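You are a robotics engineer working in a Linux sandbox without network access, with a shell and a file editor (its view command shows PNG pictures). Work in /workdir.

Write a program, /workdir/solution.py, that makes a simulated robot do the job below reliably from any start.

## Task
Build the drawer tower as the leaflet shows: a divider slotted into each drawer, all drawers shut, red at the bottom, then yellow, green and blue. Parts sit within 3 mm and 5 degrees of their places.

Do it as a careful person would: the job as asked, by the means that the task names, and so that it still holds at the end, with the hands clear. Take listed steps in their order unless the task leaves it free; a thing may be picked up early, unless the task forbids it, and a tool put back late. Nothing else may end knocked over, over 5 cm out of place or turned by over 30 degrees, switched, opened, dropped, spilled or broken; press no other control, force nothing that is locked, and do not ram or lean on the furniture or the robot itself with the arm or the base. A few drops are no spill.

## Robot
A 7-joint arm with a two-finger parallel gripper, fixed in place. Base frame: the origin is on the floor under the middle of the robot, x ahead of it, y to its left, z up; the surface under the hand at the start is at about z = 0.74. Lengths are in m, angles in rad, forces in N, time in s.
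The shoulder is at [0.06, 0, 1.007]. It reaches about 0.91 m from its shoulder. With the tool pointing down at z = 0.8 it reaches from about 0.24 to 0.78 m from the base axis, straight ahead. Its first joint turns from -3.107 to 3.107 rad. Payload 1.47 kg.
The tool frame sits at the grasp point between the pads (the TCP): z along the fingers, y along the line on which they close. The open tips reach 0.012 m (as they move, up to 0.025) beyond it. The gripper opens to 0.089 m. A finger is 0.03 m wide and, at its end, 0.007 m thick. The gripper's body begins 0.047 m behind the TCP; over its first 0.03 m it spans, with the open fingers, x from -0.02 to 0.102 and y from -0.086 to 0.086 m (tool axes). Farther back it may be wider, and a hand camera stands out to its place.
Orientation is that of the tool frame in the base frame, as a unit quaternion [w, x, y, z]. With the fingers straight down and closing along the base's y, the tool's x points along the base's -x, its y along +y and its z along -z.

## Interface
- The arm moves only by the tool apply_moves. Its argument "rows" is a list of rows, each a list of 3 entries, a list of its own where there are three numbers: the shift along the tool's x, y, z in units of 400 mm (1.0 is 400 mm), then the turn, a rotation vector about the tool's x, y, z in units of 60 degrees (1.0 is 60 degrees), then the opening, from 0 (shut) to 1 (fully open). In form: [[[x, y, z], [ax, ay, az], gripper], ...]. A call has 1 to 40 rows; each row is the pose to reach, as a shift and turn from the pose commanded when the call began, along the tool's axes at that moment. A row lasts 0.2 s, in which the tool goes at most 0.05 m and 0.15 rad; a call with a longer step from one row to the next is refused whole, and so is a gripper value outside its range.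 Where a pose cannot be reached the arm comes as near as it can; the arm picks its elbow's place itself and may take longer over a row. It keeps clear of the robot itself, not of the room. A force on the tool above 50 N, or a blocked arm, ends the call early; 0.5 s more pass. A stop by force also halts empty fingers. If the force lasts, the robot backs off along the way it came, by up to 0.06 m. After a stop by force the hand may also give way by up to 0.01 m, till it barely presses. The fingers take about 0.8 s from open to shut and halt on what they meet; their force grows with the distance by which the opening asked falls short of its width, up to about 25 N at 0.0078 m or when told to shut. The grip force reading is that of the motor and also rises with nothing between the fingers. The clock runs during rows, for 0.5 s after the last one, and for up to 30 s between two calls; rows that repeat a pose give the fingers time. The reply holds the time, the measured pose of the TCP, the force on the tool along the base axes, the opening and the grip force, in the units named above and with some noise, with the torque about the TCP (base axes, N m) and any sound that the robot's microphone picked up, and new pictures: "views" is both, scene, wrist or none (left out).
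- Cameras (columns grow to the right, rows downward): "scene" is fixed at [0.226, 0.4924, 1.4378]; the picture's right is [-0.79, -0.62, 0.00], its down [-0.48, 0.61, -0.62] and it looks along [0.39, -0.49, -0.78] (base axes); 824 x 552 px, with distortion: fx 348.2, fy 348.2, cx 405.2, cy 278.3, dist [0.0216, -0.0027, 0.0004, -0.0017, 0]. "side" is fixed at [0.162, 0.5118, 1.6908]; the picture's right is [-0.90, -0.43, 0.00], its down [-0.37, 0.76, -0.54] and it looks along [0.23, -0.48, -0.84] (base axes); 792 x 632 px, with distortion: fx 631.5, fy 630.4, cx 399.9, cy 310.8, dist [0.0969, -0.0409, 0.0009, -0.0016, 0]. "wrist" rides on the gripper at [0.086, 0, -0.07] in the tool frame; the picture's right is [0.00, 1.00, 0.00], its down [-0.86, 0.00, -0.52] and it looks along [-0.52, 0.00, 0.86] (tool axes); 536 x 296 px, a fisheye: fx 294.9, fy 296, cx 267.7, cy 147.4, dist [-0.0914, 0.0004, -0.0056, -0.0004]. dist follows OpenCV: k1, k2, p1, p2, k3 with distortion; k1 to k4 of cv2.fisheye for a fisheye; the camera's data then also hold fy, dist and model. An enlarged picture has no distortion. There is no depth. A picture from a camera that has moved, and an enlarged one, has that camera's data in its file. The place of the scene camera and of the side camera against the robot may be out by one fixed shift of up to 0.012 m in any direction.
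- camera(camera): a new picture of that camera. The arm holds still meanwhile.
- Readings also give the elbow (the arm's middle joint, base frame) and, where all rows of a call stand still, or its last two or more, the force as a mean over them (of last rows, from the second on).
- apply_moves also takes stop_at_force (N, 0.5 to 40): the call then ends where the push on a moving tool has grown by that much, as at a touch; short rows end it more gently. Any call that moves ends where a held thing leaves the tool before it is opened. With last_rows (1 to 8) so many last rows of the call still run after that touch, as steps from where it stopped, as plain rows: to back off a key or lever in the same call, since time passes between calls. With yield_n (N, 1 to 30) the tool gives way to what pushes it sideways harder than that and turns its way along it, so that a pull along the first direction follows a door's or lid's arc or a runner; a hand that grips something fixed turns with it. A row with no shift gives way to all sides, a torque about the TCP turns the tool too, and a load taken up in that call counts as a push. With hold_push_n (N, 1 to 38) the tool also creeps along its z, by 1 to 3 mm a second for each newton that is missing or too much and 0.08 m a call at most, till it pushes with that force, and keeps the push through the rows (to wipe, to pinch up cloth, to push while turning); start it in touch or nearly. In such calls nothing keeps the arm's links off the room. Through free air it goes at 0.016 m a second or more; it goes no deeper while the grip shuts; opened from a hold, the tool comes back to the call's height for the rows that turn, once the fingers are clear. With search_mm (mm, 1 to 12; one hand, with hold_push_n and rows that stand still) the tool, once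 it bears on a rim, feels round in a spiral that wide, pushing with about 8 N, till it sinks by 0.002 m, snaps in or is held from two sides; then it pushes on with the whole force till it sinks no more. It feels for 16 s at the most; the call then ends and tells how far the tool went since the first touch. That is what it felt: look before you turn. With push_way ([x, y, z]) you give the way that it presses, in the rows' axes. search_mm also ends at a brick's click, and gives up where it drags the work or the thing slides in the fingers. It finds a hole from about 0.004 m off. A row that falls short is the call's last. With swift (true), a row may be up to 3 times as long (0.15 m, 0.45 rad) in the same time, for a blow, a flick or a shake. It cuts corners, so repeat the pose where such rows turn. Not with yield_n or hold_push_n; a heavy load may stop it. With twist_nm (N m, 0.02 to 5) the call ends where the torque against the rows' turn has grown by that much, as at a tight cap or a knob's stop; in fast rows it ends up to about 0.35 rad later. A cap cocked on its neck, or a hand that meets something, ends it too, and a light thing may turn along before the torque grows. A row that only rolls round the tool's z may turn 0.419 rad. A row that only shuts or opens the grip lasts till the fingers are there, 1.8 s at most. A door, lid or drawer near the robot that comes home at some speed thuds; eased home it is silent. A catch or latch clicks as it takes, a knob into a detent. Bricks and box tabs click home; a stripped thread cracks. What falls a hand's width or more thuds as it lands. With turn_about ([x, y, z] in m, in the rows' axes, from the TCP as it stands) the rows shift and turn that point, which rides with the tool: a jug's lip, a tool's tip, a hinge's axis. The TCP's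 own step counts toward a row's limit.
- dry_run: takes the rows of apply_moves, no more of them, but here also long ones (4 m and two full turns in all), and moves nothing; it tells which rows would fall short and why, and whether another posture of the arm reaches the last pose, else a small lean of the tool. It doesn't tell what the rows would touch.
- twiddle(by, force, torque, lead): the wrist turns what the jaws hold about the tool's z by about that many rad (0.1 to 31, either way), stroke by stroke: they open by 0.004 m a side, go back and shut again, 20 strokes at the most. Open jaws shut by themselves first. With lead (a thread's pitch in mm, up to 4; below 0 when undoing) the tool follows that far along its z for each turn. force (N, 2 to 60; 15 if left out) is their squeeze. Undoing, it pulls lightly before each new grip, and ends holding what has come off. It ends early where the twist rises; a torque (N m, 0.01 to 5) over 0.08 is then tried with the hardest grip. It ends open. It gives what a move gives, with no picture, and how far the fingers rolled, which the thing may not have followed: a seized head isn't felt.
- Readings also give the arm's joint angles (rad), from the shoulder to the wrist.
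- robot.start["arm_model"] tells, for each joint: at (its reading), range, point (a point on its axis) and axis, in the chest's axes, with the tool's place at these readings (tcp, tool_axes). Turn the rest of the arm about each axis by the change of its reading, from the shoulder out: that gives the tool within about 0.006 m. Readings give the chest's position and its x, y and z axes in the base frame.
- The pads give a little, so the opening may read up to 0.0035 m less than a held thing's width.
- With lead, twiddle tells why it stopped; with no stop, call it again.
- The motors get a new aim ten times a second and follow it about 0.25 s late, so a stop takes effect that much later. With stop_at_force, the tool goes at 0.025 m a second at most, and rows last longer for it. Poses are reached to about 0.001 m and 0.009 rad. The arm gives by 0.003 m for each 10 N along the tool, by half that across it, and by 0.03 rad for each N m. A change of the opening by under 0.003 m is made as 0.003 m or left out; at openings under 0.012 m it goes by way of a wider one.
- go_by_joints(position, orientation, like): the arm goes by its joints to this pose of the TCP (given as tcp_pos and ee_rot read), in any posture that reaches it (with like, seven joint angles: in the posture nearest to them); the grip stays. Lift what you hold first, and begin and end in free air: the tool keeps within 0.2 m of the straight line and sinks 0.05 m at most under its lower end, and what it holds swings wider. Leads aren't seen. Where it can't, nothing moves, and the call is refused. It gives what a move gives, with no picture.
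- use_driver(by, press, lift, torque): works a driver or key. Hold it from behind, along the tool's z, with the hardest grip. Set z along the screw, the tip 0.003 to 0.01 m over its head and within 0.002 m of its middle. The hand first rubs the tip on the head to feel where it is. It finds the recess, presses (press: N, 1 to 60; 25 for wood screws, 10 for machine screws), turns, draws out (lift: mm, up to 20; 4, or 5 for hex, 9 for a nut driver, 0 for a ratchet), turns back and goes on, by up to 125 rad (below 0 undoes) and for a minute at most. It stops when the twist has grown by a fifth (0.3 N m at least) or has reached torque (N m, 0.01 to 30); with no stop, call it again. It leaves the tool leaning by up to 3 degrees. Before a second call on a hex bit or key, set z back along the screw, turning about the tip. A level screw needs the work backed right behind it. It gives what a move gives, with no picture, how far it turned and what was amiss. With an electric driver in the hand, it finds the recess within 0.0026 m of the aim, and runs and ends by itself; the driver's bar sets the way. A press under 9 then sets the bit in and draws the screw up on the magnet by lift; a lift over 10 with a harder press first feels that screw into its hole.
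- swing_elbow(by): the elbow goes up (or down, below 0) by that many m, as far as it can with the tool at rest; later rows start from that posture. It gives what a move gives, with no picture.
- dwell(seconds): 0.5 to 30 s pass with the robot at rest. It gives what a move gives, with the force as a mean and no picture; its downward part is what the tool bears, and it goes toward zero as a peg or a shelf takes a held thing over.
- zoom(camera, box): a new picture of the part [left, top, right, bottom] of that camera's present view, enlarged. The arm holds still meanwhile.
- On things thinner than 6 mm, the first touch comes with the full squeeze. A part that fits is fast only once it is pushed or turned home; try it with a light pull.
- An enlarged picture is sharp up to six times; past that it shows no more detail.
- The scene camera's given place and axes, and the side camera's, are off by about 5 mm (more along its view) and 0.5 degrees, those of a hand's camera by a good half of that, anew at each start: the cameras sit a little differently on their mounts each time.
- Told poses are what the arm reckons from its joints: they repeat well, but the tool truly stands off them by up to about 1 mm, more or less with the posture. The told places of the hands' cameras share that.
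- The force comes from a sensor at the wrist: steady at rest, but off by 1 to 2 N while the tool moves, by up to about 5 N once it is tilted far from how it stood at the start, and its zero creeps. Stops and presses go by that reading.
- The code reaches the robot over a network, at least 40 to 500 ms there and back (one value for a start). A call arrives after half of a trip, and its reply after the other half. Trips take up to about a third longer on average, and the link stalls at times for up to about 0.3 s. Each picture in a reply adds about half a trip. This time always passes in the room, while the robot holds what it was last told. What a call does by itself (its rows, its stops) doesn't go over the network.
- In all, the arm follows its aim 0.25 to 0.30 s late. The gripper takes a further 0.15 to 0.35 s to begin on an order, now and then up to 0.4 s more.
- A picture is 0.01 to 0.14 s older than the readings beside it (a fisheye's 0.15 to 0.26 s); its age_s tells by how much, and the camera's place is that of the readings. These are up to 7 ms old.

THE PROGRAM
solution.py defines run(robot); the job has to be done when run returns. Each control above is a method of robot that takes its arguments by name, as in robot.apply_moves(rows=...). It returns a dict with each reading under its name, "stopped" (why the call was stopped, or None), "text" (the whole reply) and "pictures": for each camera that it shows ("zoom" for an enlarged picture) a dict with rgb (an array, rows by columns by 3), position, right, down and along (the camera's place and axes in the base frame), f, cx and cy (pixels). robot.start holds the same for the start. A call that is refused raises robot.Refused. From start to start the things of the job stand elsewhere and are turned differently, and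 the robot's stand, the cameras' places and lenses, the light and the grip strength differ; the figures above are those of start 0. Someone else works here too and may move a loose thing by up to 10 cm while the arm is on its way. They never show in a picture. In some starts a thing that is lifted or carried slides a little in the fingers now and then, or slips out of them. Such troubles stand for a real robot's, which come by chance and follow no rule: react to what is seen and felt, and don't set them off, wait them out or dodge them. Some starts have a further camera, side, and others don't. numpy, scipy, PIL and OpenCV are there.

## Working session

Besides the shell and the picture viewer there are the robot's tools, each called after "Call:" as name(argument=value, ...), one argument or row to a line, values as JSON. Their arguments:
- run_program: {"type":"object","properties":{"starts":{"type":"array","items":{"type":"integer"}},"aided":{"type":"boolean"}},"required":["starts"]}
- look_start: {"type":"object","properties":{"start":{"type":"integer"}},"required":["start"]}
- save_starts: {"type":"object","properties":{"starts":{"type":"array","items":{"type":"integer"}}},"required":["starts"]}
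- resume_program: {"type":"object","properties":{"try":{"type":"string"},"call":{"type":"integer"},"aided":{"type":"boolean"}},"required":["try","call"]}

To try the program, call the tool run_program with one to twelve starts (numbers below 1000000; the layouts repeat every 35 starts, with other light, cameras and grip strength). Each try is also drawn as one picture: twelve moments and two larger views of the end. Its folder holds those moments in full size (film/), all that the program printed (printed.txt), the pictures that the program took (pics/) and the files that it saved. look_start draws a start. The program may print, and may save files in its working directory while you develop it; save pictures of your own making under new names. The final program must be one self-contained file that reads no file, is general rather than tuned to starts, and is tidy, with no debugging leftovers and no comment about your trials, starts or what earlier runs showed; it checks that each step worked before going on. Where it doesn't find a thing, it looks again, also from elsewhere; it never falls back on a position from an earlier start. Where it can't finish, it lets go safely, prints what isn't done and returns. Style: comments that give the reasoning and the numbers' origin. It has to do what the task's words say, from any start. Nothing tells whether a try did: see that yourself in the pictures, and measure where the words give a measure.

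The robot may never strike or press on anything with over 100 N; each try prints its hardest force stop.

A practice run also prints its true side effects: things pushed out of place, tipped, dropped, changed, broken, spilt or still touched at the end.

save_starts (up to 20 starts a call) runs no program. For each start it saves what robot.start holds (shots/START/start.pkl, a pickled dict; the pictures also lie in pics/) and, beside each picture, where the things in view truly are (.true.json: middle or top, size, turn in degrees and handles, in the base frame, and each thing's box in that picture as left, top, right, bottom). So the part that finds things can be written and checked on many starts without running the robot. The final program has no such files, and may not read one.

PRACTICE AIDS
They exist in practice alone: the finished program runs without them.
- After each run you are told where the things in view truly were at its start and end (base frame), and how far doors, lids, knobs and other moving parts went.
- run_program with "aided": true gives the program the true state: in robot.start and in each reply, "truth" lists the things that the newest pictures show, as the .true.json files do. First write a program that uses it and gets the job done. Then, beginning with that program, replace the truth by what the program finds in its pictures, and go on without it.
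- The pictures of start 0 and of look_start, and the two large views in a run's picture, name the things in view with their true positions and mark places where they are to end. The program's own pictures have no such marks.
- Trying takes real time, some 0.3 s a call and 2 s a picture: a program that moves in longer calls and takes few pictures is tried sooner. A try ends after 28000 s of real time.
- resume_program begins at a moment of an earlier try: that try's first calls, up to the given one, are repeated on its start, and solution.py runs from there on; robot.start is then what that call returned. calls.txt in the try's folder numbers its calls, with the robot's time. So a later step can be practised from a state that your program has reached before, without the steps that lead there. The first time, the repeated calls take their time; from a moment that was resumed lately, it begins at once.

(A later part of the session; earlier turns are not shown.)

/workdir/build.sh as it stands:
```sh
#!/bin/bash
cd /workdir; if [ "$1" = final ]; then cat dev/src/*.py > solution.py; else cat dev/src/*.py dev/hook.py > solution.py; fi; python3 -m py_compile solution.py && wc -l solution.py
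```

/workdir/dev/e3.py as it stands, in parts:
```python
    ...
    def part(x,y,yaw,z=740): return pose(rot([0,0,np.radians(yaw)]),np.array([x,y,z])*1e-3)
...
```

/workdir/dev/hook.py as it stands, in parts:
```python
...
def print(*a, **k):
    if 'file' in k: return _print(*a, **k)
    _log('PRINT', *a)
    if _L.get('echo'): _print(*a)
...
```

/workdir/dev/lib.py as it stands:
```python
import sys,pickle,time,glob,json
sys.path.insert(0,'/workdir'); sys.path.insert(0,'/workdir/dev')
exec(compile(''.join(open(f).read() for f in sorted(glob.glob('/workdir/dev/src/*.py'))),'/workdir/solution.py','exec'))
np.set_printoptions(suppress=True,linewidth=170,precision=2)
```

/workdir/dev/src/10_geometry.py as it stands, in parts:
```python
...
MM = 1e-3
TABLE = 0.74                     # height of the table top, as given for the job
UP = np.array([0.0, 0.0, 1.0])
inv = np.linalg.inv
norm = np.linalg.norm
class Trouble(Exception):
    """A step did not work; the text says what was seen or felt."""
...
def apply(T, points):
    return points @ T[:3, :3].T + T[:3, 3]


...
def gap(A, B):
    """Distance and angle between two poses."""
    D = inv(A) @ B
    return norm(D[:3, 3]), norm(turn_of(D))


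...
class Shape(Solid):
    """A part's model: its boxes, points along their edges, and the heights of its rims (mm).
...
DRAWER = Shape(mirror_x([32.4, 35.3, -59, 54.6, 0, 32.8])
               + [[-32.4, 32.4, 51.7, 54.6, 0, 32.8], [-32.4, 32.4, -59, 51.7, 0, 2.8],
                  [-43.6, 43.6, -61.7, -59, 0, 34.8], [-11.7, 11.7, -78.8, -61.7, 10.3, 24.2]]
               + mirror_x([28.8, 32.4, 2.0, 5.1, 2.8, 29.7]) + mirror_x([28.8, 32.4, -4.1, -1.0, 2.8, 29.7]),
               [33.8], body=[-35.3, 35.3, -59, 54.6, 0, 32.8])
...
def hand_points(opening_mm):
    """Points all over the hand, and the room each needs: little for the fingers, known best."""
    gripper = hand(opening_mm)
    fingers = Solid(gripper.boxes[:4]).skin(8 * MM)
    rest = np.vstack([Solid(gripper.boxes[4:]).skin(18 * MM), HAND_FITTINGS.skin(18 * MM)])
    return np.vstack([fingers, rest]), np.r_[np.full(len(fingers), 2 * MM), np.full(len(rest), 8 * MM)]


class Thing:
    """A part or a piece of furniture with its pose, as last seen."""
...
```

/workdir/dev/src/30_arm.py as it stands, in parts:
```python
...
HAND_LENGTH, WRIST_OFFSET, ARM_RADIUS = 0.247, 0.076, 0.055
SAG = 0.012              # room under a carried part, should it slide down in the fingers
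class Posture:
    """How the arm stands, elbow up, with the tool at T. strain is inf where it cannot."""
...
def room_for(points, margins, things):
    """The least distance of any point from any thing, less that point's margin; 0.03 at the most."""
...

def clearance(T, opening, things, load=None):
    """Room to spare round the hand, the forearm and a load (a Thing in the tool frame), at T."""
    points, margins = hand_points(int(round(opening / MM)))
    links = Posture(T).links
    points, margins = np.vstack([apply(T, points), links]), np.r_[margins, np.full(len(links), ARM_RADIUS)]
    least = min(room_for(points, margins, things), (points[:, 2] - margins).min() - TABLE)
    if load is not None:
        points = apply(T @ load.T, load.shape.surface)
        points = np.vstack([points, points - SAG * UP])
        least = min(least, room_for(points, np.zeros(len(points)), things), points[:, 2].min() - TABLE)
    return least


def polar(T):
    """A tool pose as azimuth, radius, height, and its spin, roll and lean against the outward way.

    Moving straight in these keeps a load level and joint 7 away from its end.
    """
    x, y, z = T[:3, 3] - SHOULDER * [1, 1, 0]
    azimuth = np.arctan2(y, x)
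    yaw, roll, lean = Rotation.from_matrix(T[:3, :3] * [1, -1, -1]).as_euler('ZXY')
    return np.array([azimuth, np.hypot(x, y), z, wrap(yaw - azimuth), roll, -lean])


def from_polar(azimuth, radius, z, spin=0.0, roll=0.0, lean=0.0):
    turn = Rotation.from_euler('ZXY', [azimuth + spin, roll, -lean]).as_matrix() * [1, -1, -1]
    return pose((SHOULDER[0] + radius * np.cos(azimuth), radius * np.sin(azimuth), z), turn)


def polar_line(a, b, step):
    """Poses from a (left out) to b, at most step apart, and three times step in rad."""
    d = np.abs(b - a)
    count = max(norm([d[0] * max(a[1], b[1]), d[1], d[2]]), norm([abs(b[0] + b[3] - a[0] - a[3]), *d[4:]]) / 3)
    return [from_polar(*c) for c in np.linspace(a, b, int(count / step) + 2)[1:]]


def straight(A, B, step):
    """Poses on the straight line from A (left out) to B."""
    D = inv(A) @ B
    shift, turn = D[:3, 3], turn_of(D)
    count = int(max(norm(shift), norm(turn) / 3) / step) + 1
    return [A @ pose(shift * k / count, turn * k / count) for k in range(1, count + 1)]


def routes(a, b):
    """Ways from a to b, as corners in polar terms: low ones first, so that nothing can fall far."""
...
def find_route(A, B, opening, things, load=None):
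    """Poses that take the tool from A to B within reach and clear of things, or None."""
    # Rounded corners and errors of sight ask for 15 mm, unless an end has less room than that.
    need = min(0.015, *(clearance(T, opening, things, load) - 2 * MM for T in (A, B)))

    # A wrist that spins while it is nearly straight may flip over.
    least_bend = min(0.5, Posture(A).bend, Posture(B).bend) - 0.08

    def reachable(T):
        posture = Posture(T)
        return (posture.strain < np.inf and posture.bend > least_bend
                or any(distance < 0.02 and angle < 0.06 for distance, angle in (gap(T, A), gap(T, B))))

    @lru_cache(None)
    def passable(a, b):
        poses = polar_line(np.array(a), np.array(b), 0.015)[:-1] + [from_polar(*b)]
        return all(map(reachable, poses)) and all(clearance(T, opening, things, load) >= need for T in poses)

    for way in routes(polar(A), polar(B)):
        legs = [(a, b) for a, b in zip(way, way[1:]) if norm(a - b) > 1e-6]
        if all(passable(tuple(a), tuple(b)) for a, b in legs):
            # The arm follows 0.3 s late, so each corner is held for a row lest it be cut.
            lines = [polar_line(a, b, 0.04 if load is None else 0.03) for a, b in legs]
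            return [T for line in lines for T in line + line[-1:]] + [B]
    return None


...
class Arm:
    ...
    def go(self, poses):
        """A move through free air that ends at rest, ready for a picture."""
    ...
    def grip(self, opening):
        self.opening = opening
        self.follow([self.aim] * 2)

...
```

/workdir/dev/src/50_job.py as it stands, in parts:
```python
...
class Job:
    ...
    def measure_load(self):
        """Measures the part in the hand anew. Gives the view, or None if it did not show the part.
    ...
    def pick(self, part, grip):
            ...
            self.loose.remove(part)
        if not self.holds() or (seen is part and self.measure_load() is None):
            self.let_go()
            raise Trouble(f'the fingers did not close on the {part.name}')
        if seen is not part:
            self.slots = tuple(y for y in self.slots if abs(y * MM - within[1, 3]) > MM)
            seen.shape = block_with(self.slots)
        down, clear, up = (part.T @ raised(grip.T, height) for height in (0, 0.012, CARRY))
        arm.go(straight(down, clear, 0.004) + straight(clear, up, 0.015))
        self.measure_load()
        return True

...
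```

View /workdir/m1.png

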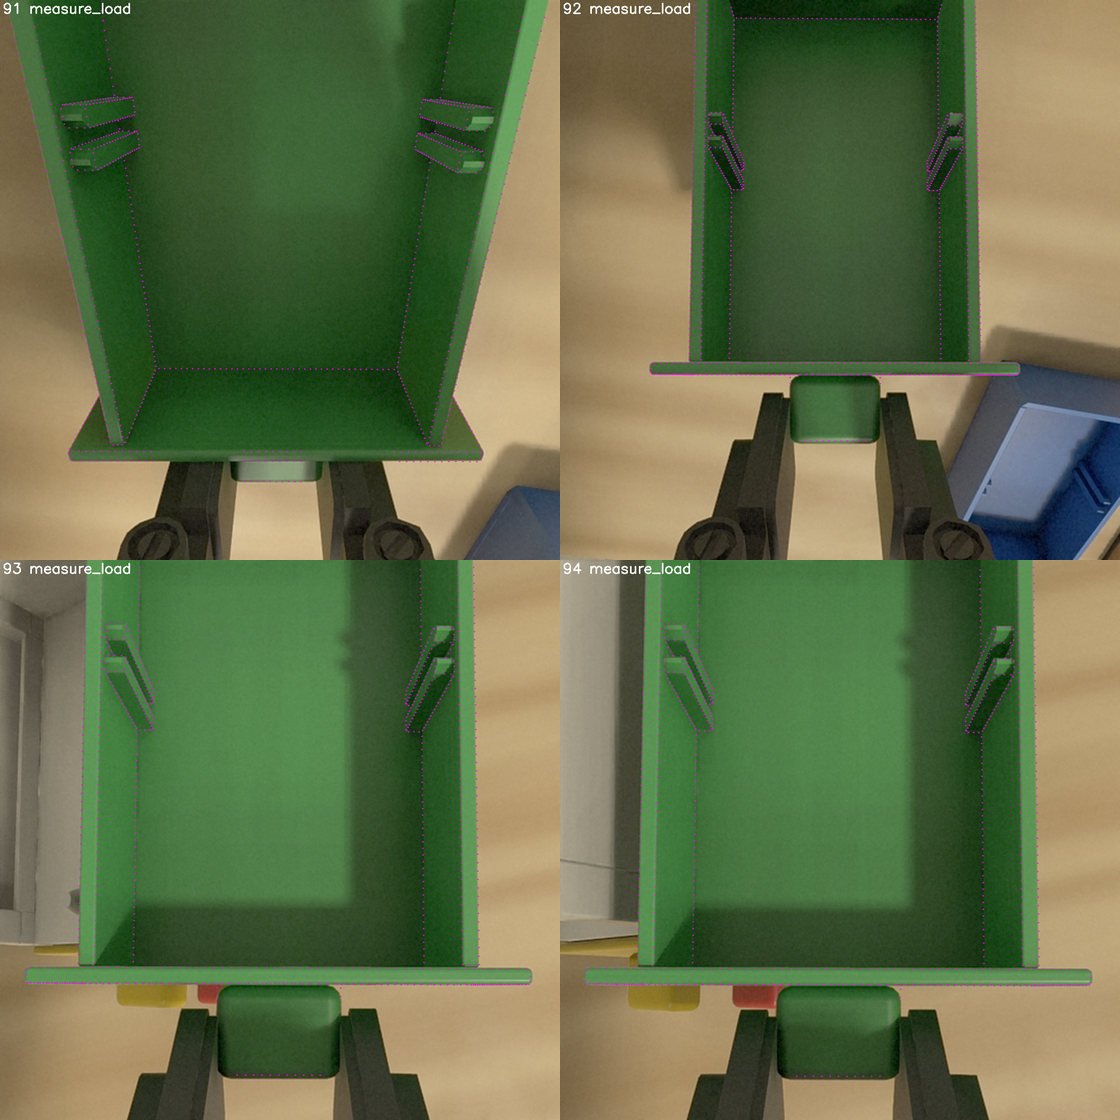

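```bash
cd /workdir/dev; cat > /tmp/r84.py <<'E'
from lib import *
V=pickle.load(open('/workdir/runs/033_start84/views.pkl','rb'))
a,b=V[92],V[93]
things=[Thing(n,Shape(bx,[0]) ,T) for n,bx,T in b['things']]
load=Thing('green drawer',DRAWER,b['load'][1])
A,B=a['tool'],b['tool']
print('polar',polar(A),polar(B))
for T in (A,B):
    print('clr',clearance(T,0,things,load), 'table',apply(T@load.T,DRAWER.surface)[:,2].min()-TABLE,[ (t.name,round(clearance(T,0,[t],load)*1e3,1)) for t in things])
r=find_route(A,B,0,things,load)
for T in r:
    P=apply(T@load.T,DRAWER.surface)
    print(polar(T).round(3), 'low %.3f'%P[:,2].min(), 'room %.1f'%(1e3*room_for(P,np.zeros(len(P)),things)), 'clr %.1f'%(1e3*clearance(T,0,things,load)))
E
PYTHONPATH=. OMP_NUM_THREADS=1 python3 /tmp/r84.py; grep -n "def distance" -A14 src/10_geometry.py; grep -n "class Shape" -B2 -A50 src/10_geometry.py | head -120
```

```text
121:    def distance(self, points):
122-        """Distance of each point from the solid; below zero inside it."""
123-        out = np.maximum(self.lo - points[:, None], points[:, None] - self.hi)
124-        return (norm(np.maximum(out, 0), axis=2) + np.minimum(out.max(2), 0)).min(1)
125-
126-    def entry(self, eye, rays):
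127-        """How far along each ray the solid begins, in lengths of that ray; inf where it misses."""
128-        rays = np.where(np.abs(rays) < 1e-9, 1e-9, rays)[:, None]
129-        a, b = (self.lo - eye) / rays, (self.hi - eye) / rays
130-        first, last = np.minimum(a, b).max(2), np.maximum(a, b).min(2)
131-        return np.where((first < last) & (last > 0), first, np.inf).min(1)
132-
133-    def skin(self, pitch):
134-        """Points on the faces of the boxes, at most pitch apart."""
135-        points = []
141-
142-
143:class Shape(Solid):
144-    """A part's model: its boxes, points along their edges, and the heights of its rims (mm).
145-
146-    Pegs are round, so their boxes take up room but give no edges. The body is the box that
147-    makes its main corners.
148-    """
149-
150-    def __init__(self, boxes, rims, pegs=(), body=None, two_way=False, pitch=3 * MM):
151-        super().__init__([*boxes, *pegs])
152-        self.body = Solid([body] if body else boxes).hull
153-        self.rims = np.array(rims) * MM
154-        self.two_way = two_way               # looks the same after half a turn
155-        points, ways = [], []
156-        for lo, hi in zip(self.lo[:len(boxes)], self.hi):
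157-            for axis in range(3):
158-                count = max(3, int((hi[axis] - lo[axis]) / pitch))
159-                along = lo[axis] + (np.arange(count) + 0.5) / count * (hi[axis] - lo[axis])
160-                u, v = (axis + 1) % 3, (axis + 2) % 3
161-                for a, b in itertools.product((lo[u], hi[u]), (lo[v], hi[v])):
162-                    line = np.zeros((count, 3))
163-                    line[:, axis], line[:, u], line[:, v] = along, a, b
164-                    points.append(line)
165-                    ways += [axis] * count
166-        points, ways, axes = np.vstack(points), np.array(ways), np.eye(3)
167-        # A true edge has matter in one or three of the four quarters round it; a seam has two.
168-        filled = sum(self.contains(points + 0.2 * MM * (a * axes[(ways + 1) % 3] + b * axes[(ways + 2) % 3]))
169-                     .astype(int) for a, b in itertools.product((-1, 1), repeat=2))
170-        keep = filled % 2 == 1
171-        self.points, self.ways, self.convex = points[keep], axes[ways[keep]], filled[keep] == 1
172-        self.surface = self.skin(8 * MM)
173-
174-
175-# The dimensions were measured on enlarged hand-camera pictures of the parts, to about 0.2 mm.
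176-# Each origin is on the underside; the front is towards -y. A drawer's origin is the point that
177-# lies over the middle of its frame when it is shut.
178-PLATE = Shape([[-51, 51, -63, 63, 0, 10.6]], [10.6],                    # up to its bevel; it is 12 thick
179-              corners([39, 44, 51, 56, 10.6, 19]), two_way=True)
180-FRAME = Shape(corners([36.1, 47, 48.1, 59, 0, 40]) + mirror_x([44.1, 47, -48.1, 48.1, 0, 40])
181-              + [[-36.1, 36.1, 56.1, 59, 0, 40], [-36.1, 36.1, -59, 56.1, 0, 3]]
182-              + mirror_x([36.1, 38.3, -48.1, 48.1, 0, 6.6]), [40], corners([39, 44, 51, 56, 40, 47]))
183-DRAWER = Shape(mirror_x([32.4, 35.3, -59, 54.6, 0, 32.8])
184-               + [[-32.4, 32.4, 51.7, 54.6, 0, 32.8], [-32.4, 32.4, -59, 51.7, 0, 2.8],
185-                  [-43.6, 43.6, -61.7, -59, 0, 34.8], [-11.7, 11.7, -78.8, -61.7, 10.3, 24.2]]
186-               + mirror_x([28.8, 32.4, 2.0, 5.1, 2.8, 29.7]) + mirror_x([28.8, 32.4, -4.1, -1.0, 2.8, 29.7]),
187-               [33.8], body=[-35.3, 35.3, -59, 54.6, 0, 32.8])
188-DIVIDER = Shape([[-31.6, 31.6, -1.2, 1.2, 0, 28]], [28], two_way=True, pitch=1 * MM)
189-COVER = Shape([[-47, 47, -59, 59, 0, 11], [-2, 2, -56, 56, 11, 28]]
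190-              + mirror_x([44.3, 47, -59, 59, 11, 18.9]) + mirror_y([-44.3, 44.3, 56.2, 59, 11, 18.9]),
191-              [18.9, 28], body=[-47, 47, -59, 59, 0, 18.9], two_way=True)
192-BLOCK_SLOTS = (-54, -18, 18, 54)            # y of the slots in the dividers' block
193-# The leaflet is an A3 sheet, taken as its four ruled rows; its easel is all the room behind it.Traceback (most recent call last):
  File "/tmp/r84.py", line 1, in <module>
    from lib import *
  File "/workdir/dev/lib.py", line 3, in <module>
    exec(compile(''.join(open(f).read() for f in sorted(glob.glob('/workdir/dev/src/*.py'))),'/workdir/solution.py','exec'))
    ~~~~^^^^^^^^^^^^^^^^^^^^^^^^^^^^^^^^^^^^^^^^^^^^^^^^^^^^^^^^^^^^^^^^^^^^^^^^^^^^^^^^^^^^^^^^^^^^^^^^^^^^^^^^^^^^^^^^^^^^
  File "/workdir/solution.py", line 13, in <module>
    import cv2
ModuleNotFoundError: No module named 'cv2'
```

```bash
cd /workdir/dev; echo "PP=$PYTHONPATH"; PYTHONPATH=.:$PYTHONPATH OMP_NUM_THREADS=1 python3 /tmp/r84.py
```

```text
polar [-0.22  0.55  0.85  0.35  0.   -0.  ] [ 0.15  0.53  0.93 -0.39 -0.    0.59]
clr -0.011896785379459263 table 0.00010321462054074804 [('leaflet', np.float64(-11.9)), ('plate', np.float64(-11.9)), ('frame', np.float64(-11.9)), ('red drawer', np.float64(-11.9)), ('divider', np.float64(-11.9)), ('frame', np.float64(-11.9)), ('yellow drawer', np.float64(-11.9)), ('divider', np.float64(-11.9)), ('frame', np.float64(-11.9)), ('cover', np.float64(-11.9)), ('frame', np.float64(-11.9)), ('block', np.float64(-11.9)), ('blue drawer', np.float64(-11.9))]
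clr 0.011013566585478324 table 0.161064686927625 [('leaflet', 30.0), ('plate', 30.0), ('frame', 30.0), ('red drawer', 30.0), ('divider', 30.0), ('frame', 30.0), ('yellow drawer', 30.0), ('divider', 30.0), ('frame', np.float64(11.0)), ('cover', 30.0), ('frame', 30.0), ('block', 30.0), ('blue drawer', 30.0)]
[-0.22  0.55  0.88  0.35  0.   -0.  ] low 0.768 room 30.0 clr 16.4
[-0.22  0.55  0.91  0.35  0.   -0.  ] low 0.797 room 30.0 clr 30.0
[-0.22  0.55  0.94  0.35  0.   -0.  ] low 0.825 room 30.0 clr 30.0
[-0.22  0.55  0.94  0.35  0.   -0.  ] low 0.825 room 30.0 clr 30.0
[-0.17  0.55  0.94  0.26  0.    0.07] low 0.833 room 30.0 clr 30.0
[-0.13  0.55  0.94  0.17  0.    0.14] low 0.841 room 24.0 clr 24.0
[-0.08  0.55  0.94  0.07  0.    0.22] low 0.850 room 4.8 clr 4.8
[-0.04  0.54  0.94 -0.02  0.    0.29] low 0.860 room -2.3 clr -2.3
[ 0.01  0.54  0.94 -0.11  0.    0.37] low 0.870 room -1.4 clr -3.2
[ 0.06  0.54  0.94 -0.2   0.    0.44] low 0.880 room 1.5 clr -2.0
[ 0.1   0.54  0.94 -0.3  -0.    0.51] low 0.890 room 11.3 clr -0.7
[ 0.15  0.53  0.94 -0.39 -0.    0.59] low 0.901 room 22.7 clr 11.0
[ 0.15  0.53  0.94 -0.39 -0.    0.59] low 0.901 room 22.7 clr 11.0
[ 0.15  0.53  0.94 -0.39 -0.    0.59] low 0.901 room 22.7 clr 11.0
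```

```bash
cd /workdir; cat > /tmp/slides.py <<'E'
import re,glob,numpy as np
out=[]
for f in sorted(glob.glob('/workdir/runs/*/log.txt')):
    run=f.split('/')[-2]
    last='';acc={};order=[]
    for l in open(f):
        m=re.match(r'\s+t=(\d+) (\S+) n=(\d+)',l)
        if m: last=m.group(2)+' n='+m.group(3)+' t='+m.group(1)
        m=re.match(r'\s+fit v\[(\d+)\] measure_load (\w+) m=([-\d.]+) seen=\S+ f=\S+ d \[(.*)\]',l)
        if m:
            k=m.group(1)
            if k not in acc: acc[k]=[m.group(2),last,np.zeros(6),0]; order.append(k)
            mm=float(m.group(3))
            if mm>acc[k][3]+0.02 or acc[k][3]==0:
                acc[k][2]+=np.array(m.group(4).split(),float); acc[k][3]=mm
    for k in order:
        n,last,d,m=acc[k]
        if n!='divider' and (np.linalg.norm(d[3:])>60 or np.linalg.norm(d[:3])>6): out.append((run,k,n,last,np.round(d[:3]).tolist(),round(np.linalg.norm(d[3:])),m))
for o in out: print(*o)
print(len(glob.glob('/workdir/runs/*/log.txt')))
E
python3 /tmp/slides.py | tail -70
```

```text
012_start2 93 frame go/travel n=16 t=502 [-1.0, -5.0, -7.0] 88 0.51
012_start8 41 frame go/pick n=8 t=281 [2.0, -0.0, -10.0] 6 0.68
012_start9 17 frame go/travel n=39 t=127 [2.0, -8.0, -10.0] 112 0.5
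012_start9 18 frame go/line n=3 t=129 [2.0, 2.0, -5.0] 73 0.52
012_start9 37 frame feel/lower n=2 t=178 [1.0, 0.0, 8.0] 5 0.48
017_start2 32 drawer feel/lower n=6 t=192 [-0.0, -2.0, -5.0] 67 0.59
017_start6 26 drawer go/travel n=21 t=166 [-0.0, -2.0, -5.0] 63 0.74
017_start6 75 frame go/travel n=30 t=555 [-0.0, -2.0, -7.0] 22 0.69
017_start6 82 drawer go/pick n=9 t=583 [-0.0, -1.0, -11.0] 35 0.7
019_start6 25 drawer go/pick n=9 t=168 [-0.0, -9.0, -40.0] 414 0.72
024_start11 105 frame feel/lower n=6 t=734 [-0.0, 1.0, -13.0] 7 0.65
025_start9 84 drawer go/travel n=17 t=537 [1.0, -1.0, -5.0] 65 0.61
027_start5 116 drawer feel/lower n=6 t=688 [-1.0, -1.0, -5.0] 62 0.52
028_start1 286 drawer go/travel n=30 t=2018 [-1.0, -2.0, -6.0] 75 0.64
028_start13 75 drawer go/travel n=17 t=565 [1.0, -1.0, -6.0] 80 0.66
030_start40 26 drawer go/travel n=23 t=153 [1.0, -3.0, -10.0] 138 0.7
033_start52 34 frame go/pick n=10 t=215 [-0.0, -2.0, -5.0] 72 0.59
033_start82 95 frame go/travel n=28 t=728 [1.0, -0.0, -8.0] 30 0.69
033_start83 107 frame go/travel n=28 t=728 [-0.0, 0.0, -6.0] 29 0.62
033_start83 114 drawer go/pick n=9 t=772 [1.0, -5.0, -29.0] 296 0.62
033_start84 41 frame go/pick n=10 t=225 [1.0, -4.0, -7.0] 150 0.66
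033_start84 92 drawer go/pick n=10 t=485 [-1.0, -13.0, -50.0] 588 0.78
84
```

```bash
cd /workdir/dev; cat sub.py; cp -r src /tmp/src_033; cat > /tmp/ed.py <<'E'
from sub import *
s=open('src/30_arm.py').read()
a=s.index('def clearance(T, opening'); b=s.index('def polar(T)')
s=s[:a]+'''def clearances(T, opening, things, load=None):
    """How far the hand, the forearm and a load (a Thing in the tool frame) are from each thing and the table."""
    points, margins = hand_points(int(round(opening / MM)))
    links = Posture(T).links
    points, margins = np.vstack([apply(T, points), links]), np.r_[margins, np.full(len(links), ARM_RADIUS)]
    if load is not None:
        carried = apply(T @ load.T, load.shape.surface)
        points, margins = np.vstack([points, carried, carried - SAG * UP]), np.r_[margins, np.zeros(2 * len(carried))]
    return np.array([room_for(points, margins, [thing]) for thing in things] + [(points[:, 2] - margins).min() - TABLE])


def clearance(T, opening, things):
    return clearances(T, opening, things).min()


'''+s[b:]
a=s.index('    # Rounded corners and errors of sight ask'); b=s.index('    # A wrist that spins')
s=s[:a]+'''    ends = [(T[:3, 3], clearances(T, opening, things, load) - 2 * MM) for T in (A, B)]

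    def clear(T, wish):
        # A thing that is near at an end may stay as near, but one that is touched there has to be left behind.
        allowed = [np.clip(2 * MM, room, room + 0.1 * norm(T[:3, 3] - end)) for end, room in ends]
        return (clearances(T, opening, things, load) >= np.minimum(wish, np.minimum(*allowed))).all()

'''+s[b:]
a=s.index('    @lru_cache(None)\n    def passable'); b=s.index('            # The arm follows 0.3 s late')
s=s[:a]+'''    @lru_cache(None)
    def passable(a, b, wish):
        poses = polar_line(np.array(a), np.array(b), 0.015)[:-1] + [from_polar(*b)]
        return all(map(reachable, poses)) and all(clear(T, wish) for T in poses)

    # Rounded corners and errors of sight ask for 15 mm; half of that has to do where no way has more.
    for wish, way in itertools.product((0.015, 0.0075), routes(polar(A), polar(B))):
        legs = [(a, b) for a, b in zip(way, way[1:]) if norm(a - b) > 1e-6]
        if all(passable(tuple(a), tuple(b), wish) for a, b in legs):
'''+s[b:]
open('src/30_arm.py','w').write(s)
s=open('src/50_job.py').read()
old='''        arm.go(straight(down, clear, 0.004) + straight(clear, up, 0.015))
        self.measure_load()
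'''
assert old in s
s=s.replace(old,old+'''        if gap(self.load.T, inv(grip.T))[1] > 0.35:          # it then hangs by the very tips
            raise Trouble(f'the {part.name} has swung down in the fingers')
''')
open('src/50_job.py','w').write(s)
for f in ('src/25_fallen.py','src/45_rescue.py'):
    s=open(f).read().rstrip('\n')+'\n\n'; open(f,'w').write(s)
E
PYTHONPATH=.:$PYTHONPATH python3 /tmp/ed.py; grep -n "clearance(" src/*.py; sed -i 's/clearance(T,0,things,load)/clearances(T,0,things,load).min()/g; s/clearance(T,0,\[t\],load)/clearances(T,0,[t],load)[0]/' /tmp/r84.py;  PYTHONPATH=.:$PYTHONPATH OMP_NUM_THREADS=1 python3 /tmp/r84.py
```

```text
def sub(path, old, new, count=1):
    path='/workdir/dev/src/'+path if '/' not in path else path
    s=open(path).read()
    assert old in s, (path, old[:70])
    open(path,'w').write(s.replace(old,new,count))
def between(path, a, b, new):
    path='/workdir/dev/src/'+path if '/' not in path else path
    s=open(path).read(); i=s.index(a); j=s.index(b,i+1) if b else len(s)
    open(path,'w').write(s[:i]+new+s[j:])
G,V,F,A,P,R,J='10_geometry.py','20_vision.py','25_fallen.py','30_arm.py','40_plan.py','45_rescue.py','50_job.py'
src/30_arm.py:62:def clearance(T, opening, things):
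src/30_arm.py:164:                                      and clearance(T, FULL_OPENING, things) > 0.02), 1)
src/40_plan.py:86:    return all(clearance(T, opening, things) > -0.1 * MM for T in poses)
src/45_rescue.py:60:                if (all(clearance(raised(tool, height), opening, things) > -squeeze for height in (0, 0.02, CARRY))
src/45_rescue.py:61:                        and clearance(raised(tool, 2 * MM), width, things) > -1.5 * MM):
src/50_job.py:473:        if strain_of(poses) == np.inf or clearance(poses[0], self.grip.opening, self.things()) < -2 * MM:
polar [-0.22  0.55  0.85  0.35  0.   -0.  ] [ 0.15  0.53  0.93 -0.39 -0.    0.59]
clr -0.011896785379459263 table 0.00010321462054074804 [('leaflet', np.float64(30.0)), ('plate', np.float64(30.0)), ('frame', np.float64(30.0)), ('red drawer', np.float64(30.0)), ('divider', np.float64(30.0)), ('frame', np.float64(30.0)), ('yellow drawer', np.float64(30.0)), ('divider', np.float64(30.0)), ('frame', np.float64(30.0)), ('cover', np.float64(30.0)), ('frame', np.float64(30.0)), ('block', np.float64(30.0)), ('blue drawer', np.float64(30.0))]
clr 0.011013566585478324 table 0.161064686927625 [('leaflet', np.float64(30.0)), ('plate', np.float64(30.0)), ('frame', np.float64(30.0)), ('red drawer', np.float64(30.0)), ('divider', np.float64(30.0)), ('frame', np.float64(30.0)), ('yellow drawer', np.float64(30.0)), ('divider', np.float64(30.0)), ('frame', np.float64(11.0)), ('cover', np.float64(30.0)), ('frame', np.float64(30.0)), ('block', np.float64(30.0)), ('blue drawer', np.float64(30.0))]
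[-0.22  0.55  0.88  0.35  0.   -0.  ] low 0.769 room 30.0 clr 17.1
[-0.22  0.55  0.91  0.35  0.   -0.  ] low 0.798 room 30.0 clr 30.0
[-0.22  0.55  0.94  0.35  0.   -0.  ] low 0.827 room 30.0 clr 30.0
[-0.22  0.55  0.97  0.35  0.   -0.  ] low 0.856 room 30.0 clr 30.0
[-0.22  0.55  0.99  0.35  0.   -0.  ] low 0.885 room 30.0 clr 30.0
[-0.22  0.55  0.99  0.35  0.   -0.  ] low 0.885 room 30.0 clr 30.0
[-0.17  0.55  0.99  0.26  0.    0.07] low 0.893 room 30.0 clr 30.0
[-0.13  0.55  0.99  0.17  0.    0.14] low 0.901 room 30.0 clr 30.0
[-0.08  0.55  0.99  0.07  0.    0.22] low 0.910 room 30.0 clr 21.2
[-0.04  0.54  0.99 -0.02  0.    0.29] low 0.920 room 30.0 clr 29.0
[ 0.01  0.54  0.99 -0.11  0.    0.37] low 0.930 room 30.0 clr 30.0
[ 0.06  0.54  0.99 -0.2   0.    0.44] low 0.940 room 30.0 clr 30.0
[ 0.1   0.54  0.99 -0.3  -0.    0.51] low 0.950 room 30.0 clr 30.0
[ 0.15  0.53  0.99 -0.39 -0.    0.59] low 0.961 room 30.0 clr 30.0
[ 0.15  0.53  0.99 -0.39 -0.    0.59] low 0.961 room 30.0 clr 30.0
[ 0.15  0.53  0.96 -0.39 -0.    0.59] low 0.931 room 30.0 clr 30.0
[ 0.15  0.53  0.94 -0.39 -0.    0.59] low 0.901 room 22.7 clr 11.0
[ 0.15  0.53  0.94 -0.39 -0.    0.59] low 0.901 room 22.7 clr 11.0
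[ 0.15  0.53  0.94 -0.39 -0.    0.59] low 0.901 room 22.7 clr 11.0
```

```bash
cd /workdir; ./build.sh; grep -n "PRINT\|^> build_in\|push_home" runs/033_start81/log.txt | cut -c1-140 | head -40
```

```text
2372 solution.py
42:PRINT Setback: the fingers did not close on the frame.
79:> build_in frame  cpu 45
114:> build_in red drawer  cpu 47
152:> build_in divider  cpu 50
188:> build_in frame  cpu 52
227:> build_in yellow drawer  cpu 54
273:> build_in divider  cpu 56
292:PRINT Setback: the divider does not sit in its place.
302:PRINT found w 0.56 tilt 0.01 [416. -61. 812.]
325:> push_home yellow drawer yellow drawer  cpu 77
326:  t=626 grip/push_home n=2 z=0.9116 err [ 0.2  0.1 -0.   1.8 -1.  -1.7] F [0.1, -0.1, 0.2] w 0.0376 j3 0.23 j6 0.95 j7 0.65  
328:  t=639 feel/push_home n=16 z=0.8271 err [ 0.2  0.  -0.2 -1.9 -3.5 -4.5] F [-0.1, -0.2, 0.2] w 0.0376 j3 -0.13 j6 0.66 j7 -2.45  
329:  t=640 grip/push_home n=2 z=0.8272 err [ 0.  -0.1 -0.1 -1.9 -3.5 -4.5] F [-0.4, -0.7, 0.4] w 0.0241 j3 -0.13 j6 0.66 j7 -2.45  
330:  t=642 feel/push_home n=1 z=0.8281 err [ 0.1 -0.3  0.2 -4.7 -4.3 -4.5] F [-0.1, -1.0, 0.1] w 0.0241 j3 -0.13 j6 0.66 j7 -2.44  
331:  t=643 grip/push_home n=2 z=0.8281 err [ 0.2 -0.3  0.2 -0.8  2.7 -4.5] F [0.0, -0.7, -0.1] w 0.0376 j3 -0.13 j6 0.67 j7 -2.45  
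333:PRINT Setback: the yellow drawer had come open.
374:> build_in frame  cpu 89
412:> build_in green drawer  cpu 91
452:> build_in divider  cpu 95
486:> push_home green drawer green drawer  cpu 97
487:  t=919 grip/push_home n=2 z=0.9517 err [-0.1  0.2 -0.1 -1.  -1.8  2.5] F [-0.1, -0.3, 0.0] w 0.038 j3 0.08 j6 1.04 j7 -2.25  
489:  t=925 feel/push_home n=16 z=0.8666 err [ 0.1 -0.2 -0.3 -1.  -1.8  2. ] F [-0.4, -0.3, -0.1] w 0.038 j3 -0.06 j6 0.79 j7 -2.45  
490:  t=927 grip/push_home n=2 z=0.8669 err [-0.2 -0.4  0.  -1.  -1.8  2. ] F [-1.4, -1.1, 0.6] w 0.0241 j3 -0.06 j6 0.79 j7 -2.45  
491:  t=928 feel/push_home n=1 z=0.8669 err [-0.  -0.2 -0.6 -3.7 -2.6 -0.7] F [-0.8, -1.5, 0.0] w 0.0241 j3 -0.05 j6 0.78 j7 -2.45  
492:  t=930 grip/push_home n=2 z=0.8669 err [-0.  -0.2 -0.6 -1.  -1.8 -0.7] F [-0.3, -0.1, 0.0] w 0.0376 j3 -0.05 j6 0.78 j7 -2.45  
494:PRINT Setback: the green drawer had come open.
535:> build_in frame  cpu 106
573:> build_in blue drawer  cpu 108
613:> build_in divider  cpu 110
643:PRINT Setback: a move ended early: stopped in row 10: the held thing left the tool.
655:PRINT found w 0.72 tilt 0.00 [ 710. -464.  753.]
717:> build_in cover  cpu 128
737:PRINT The tower is built.
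```

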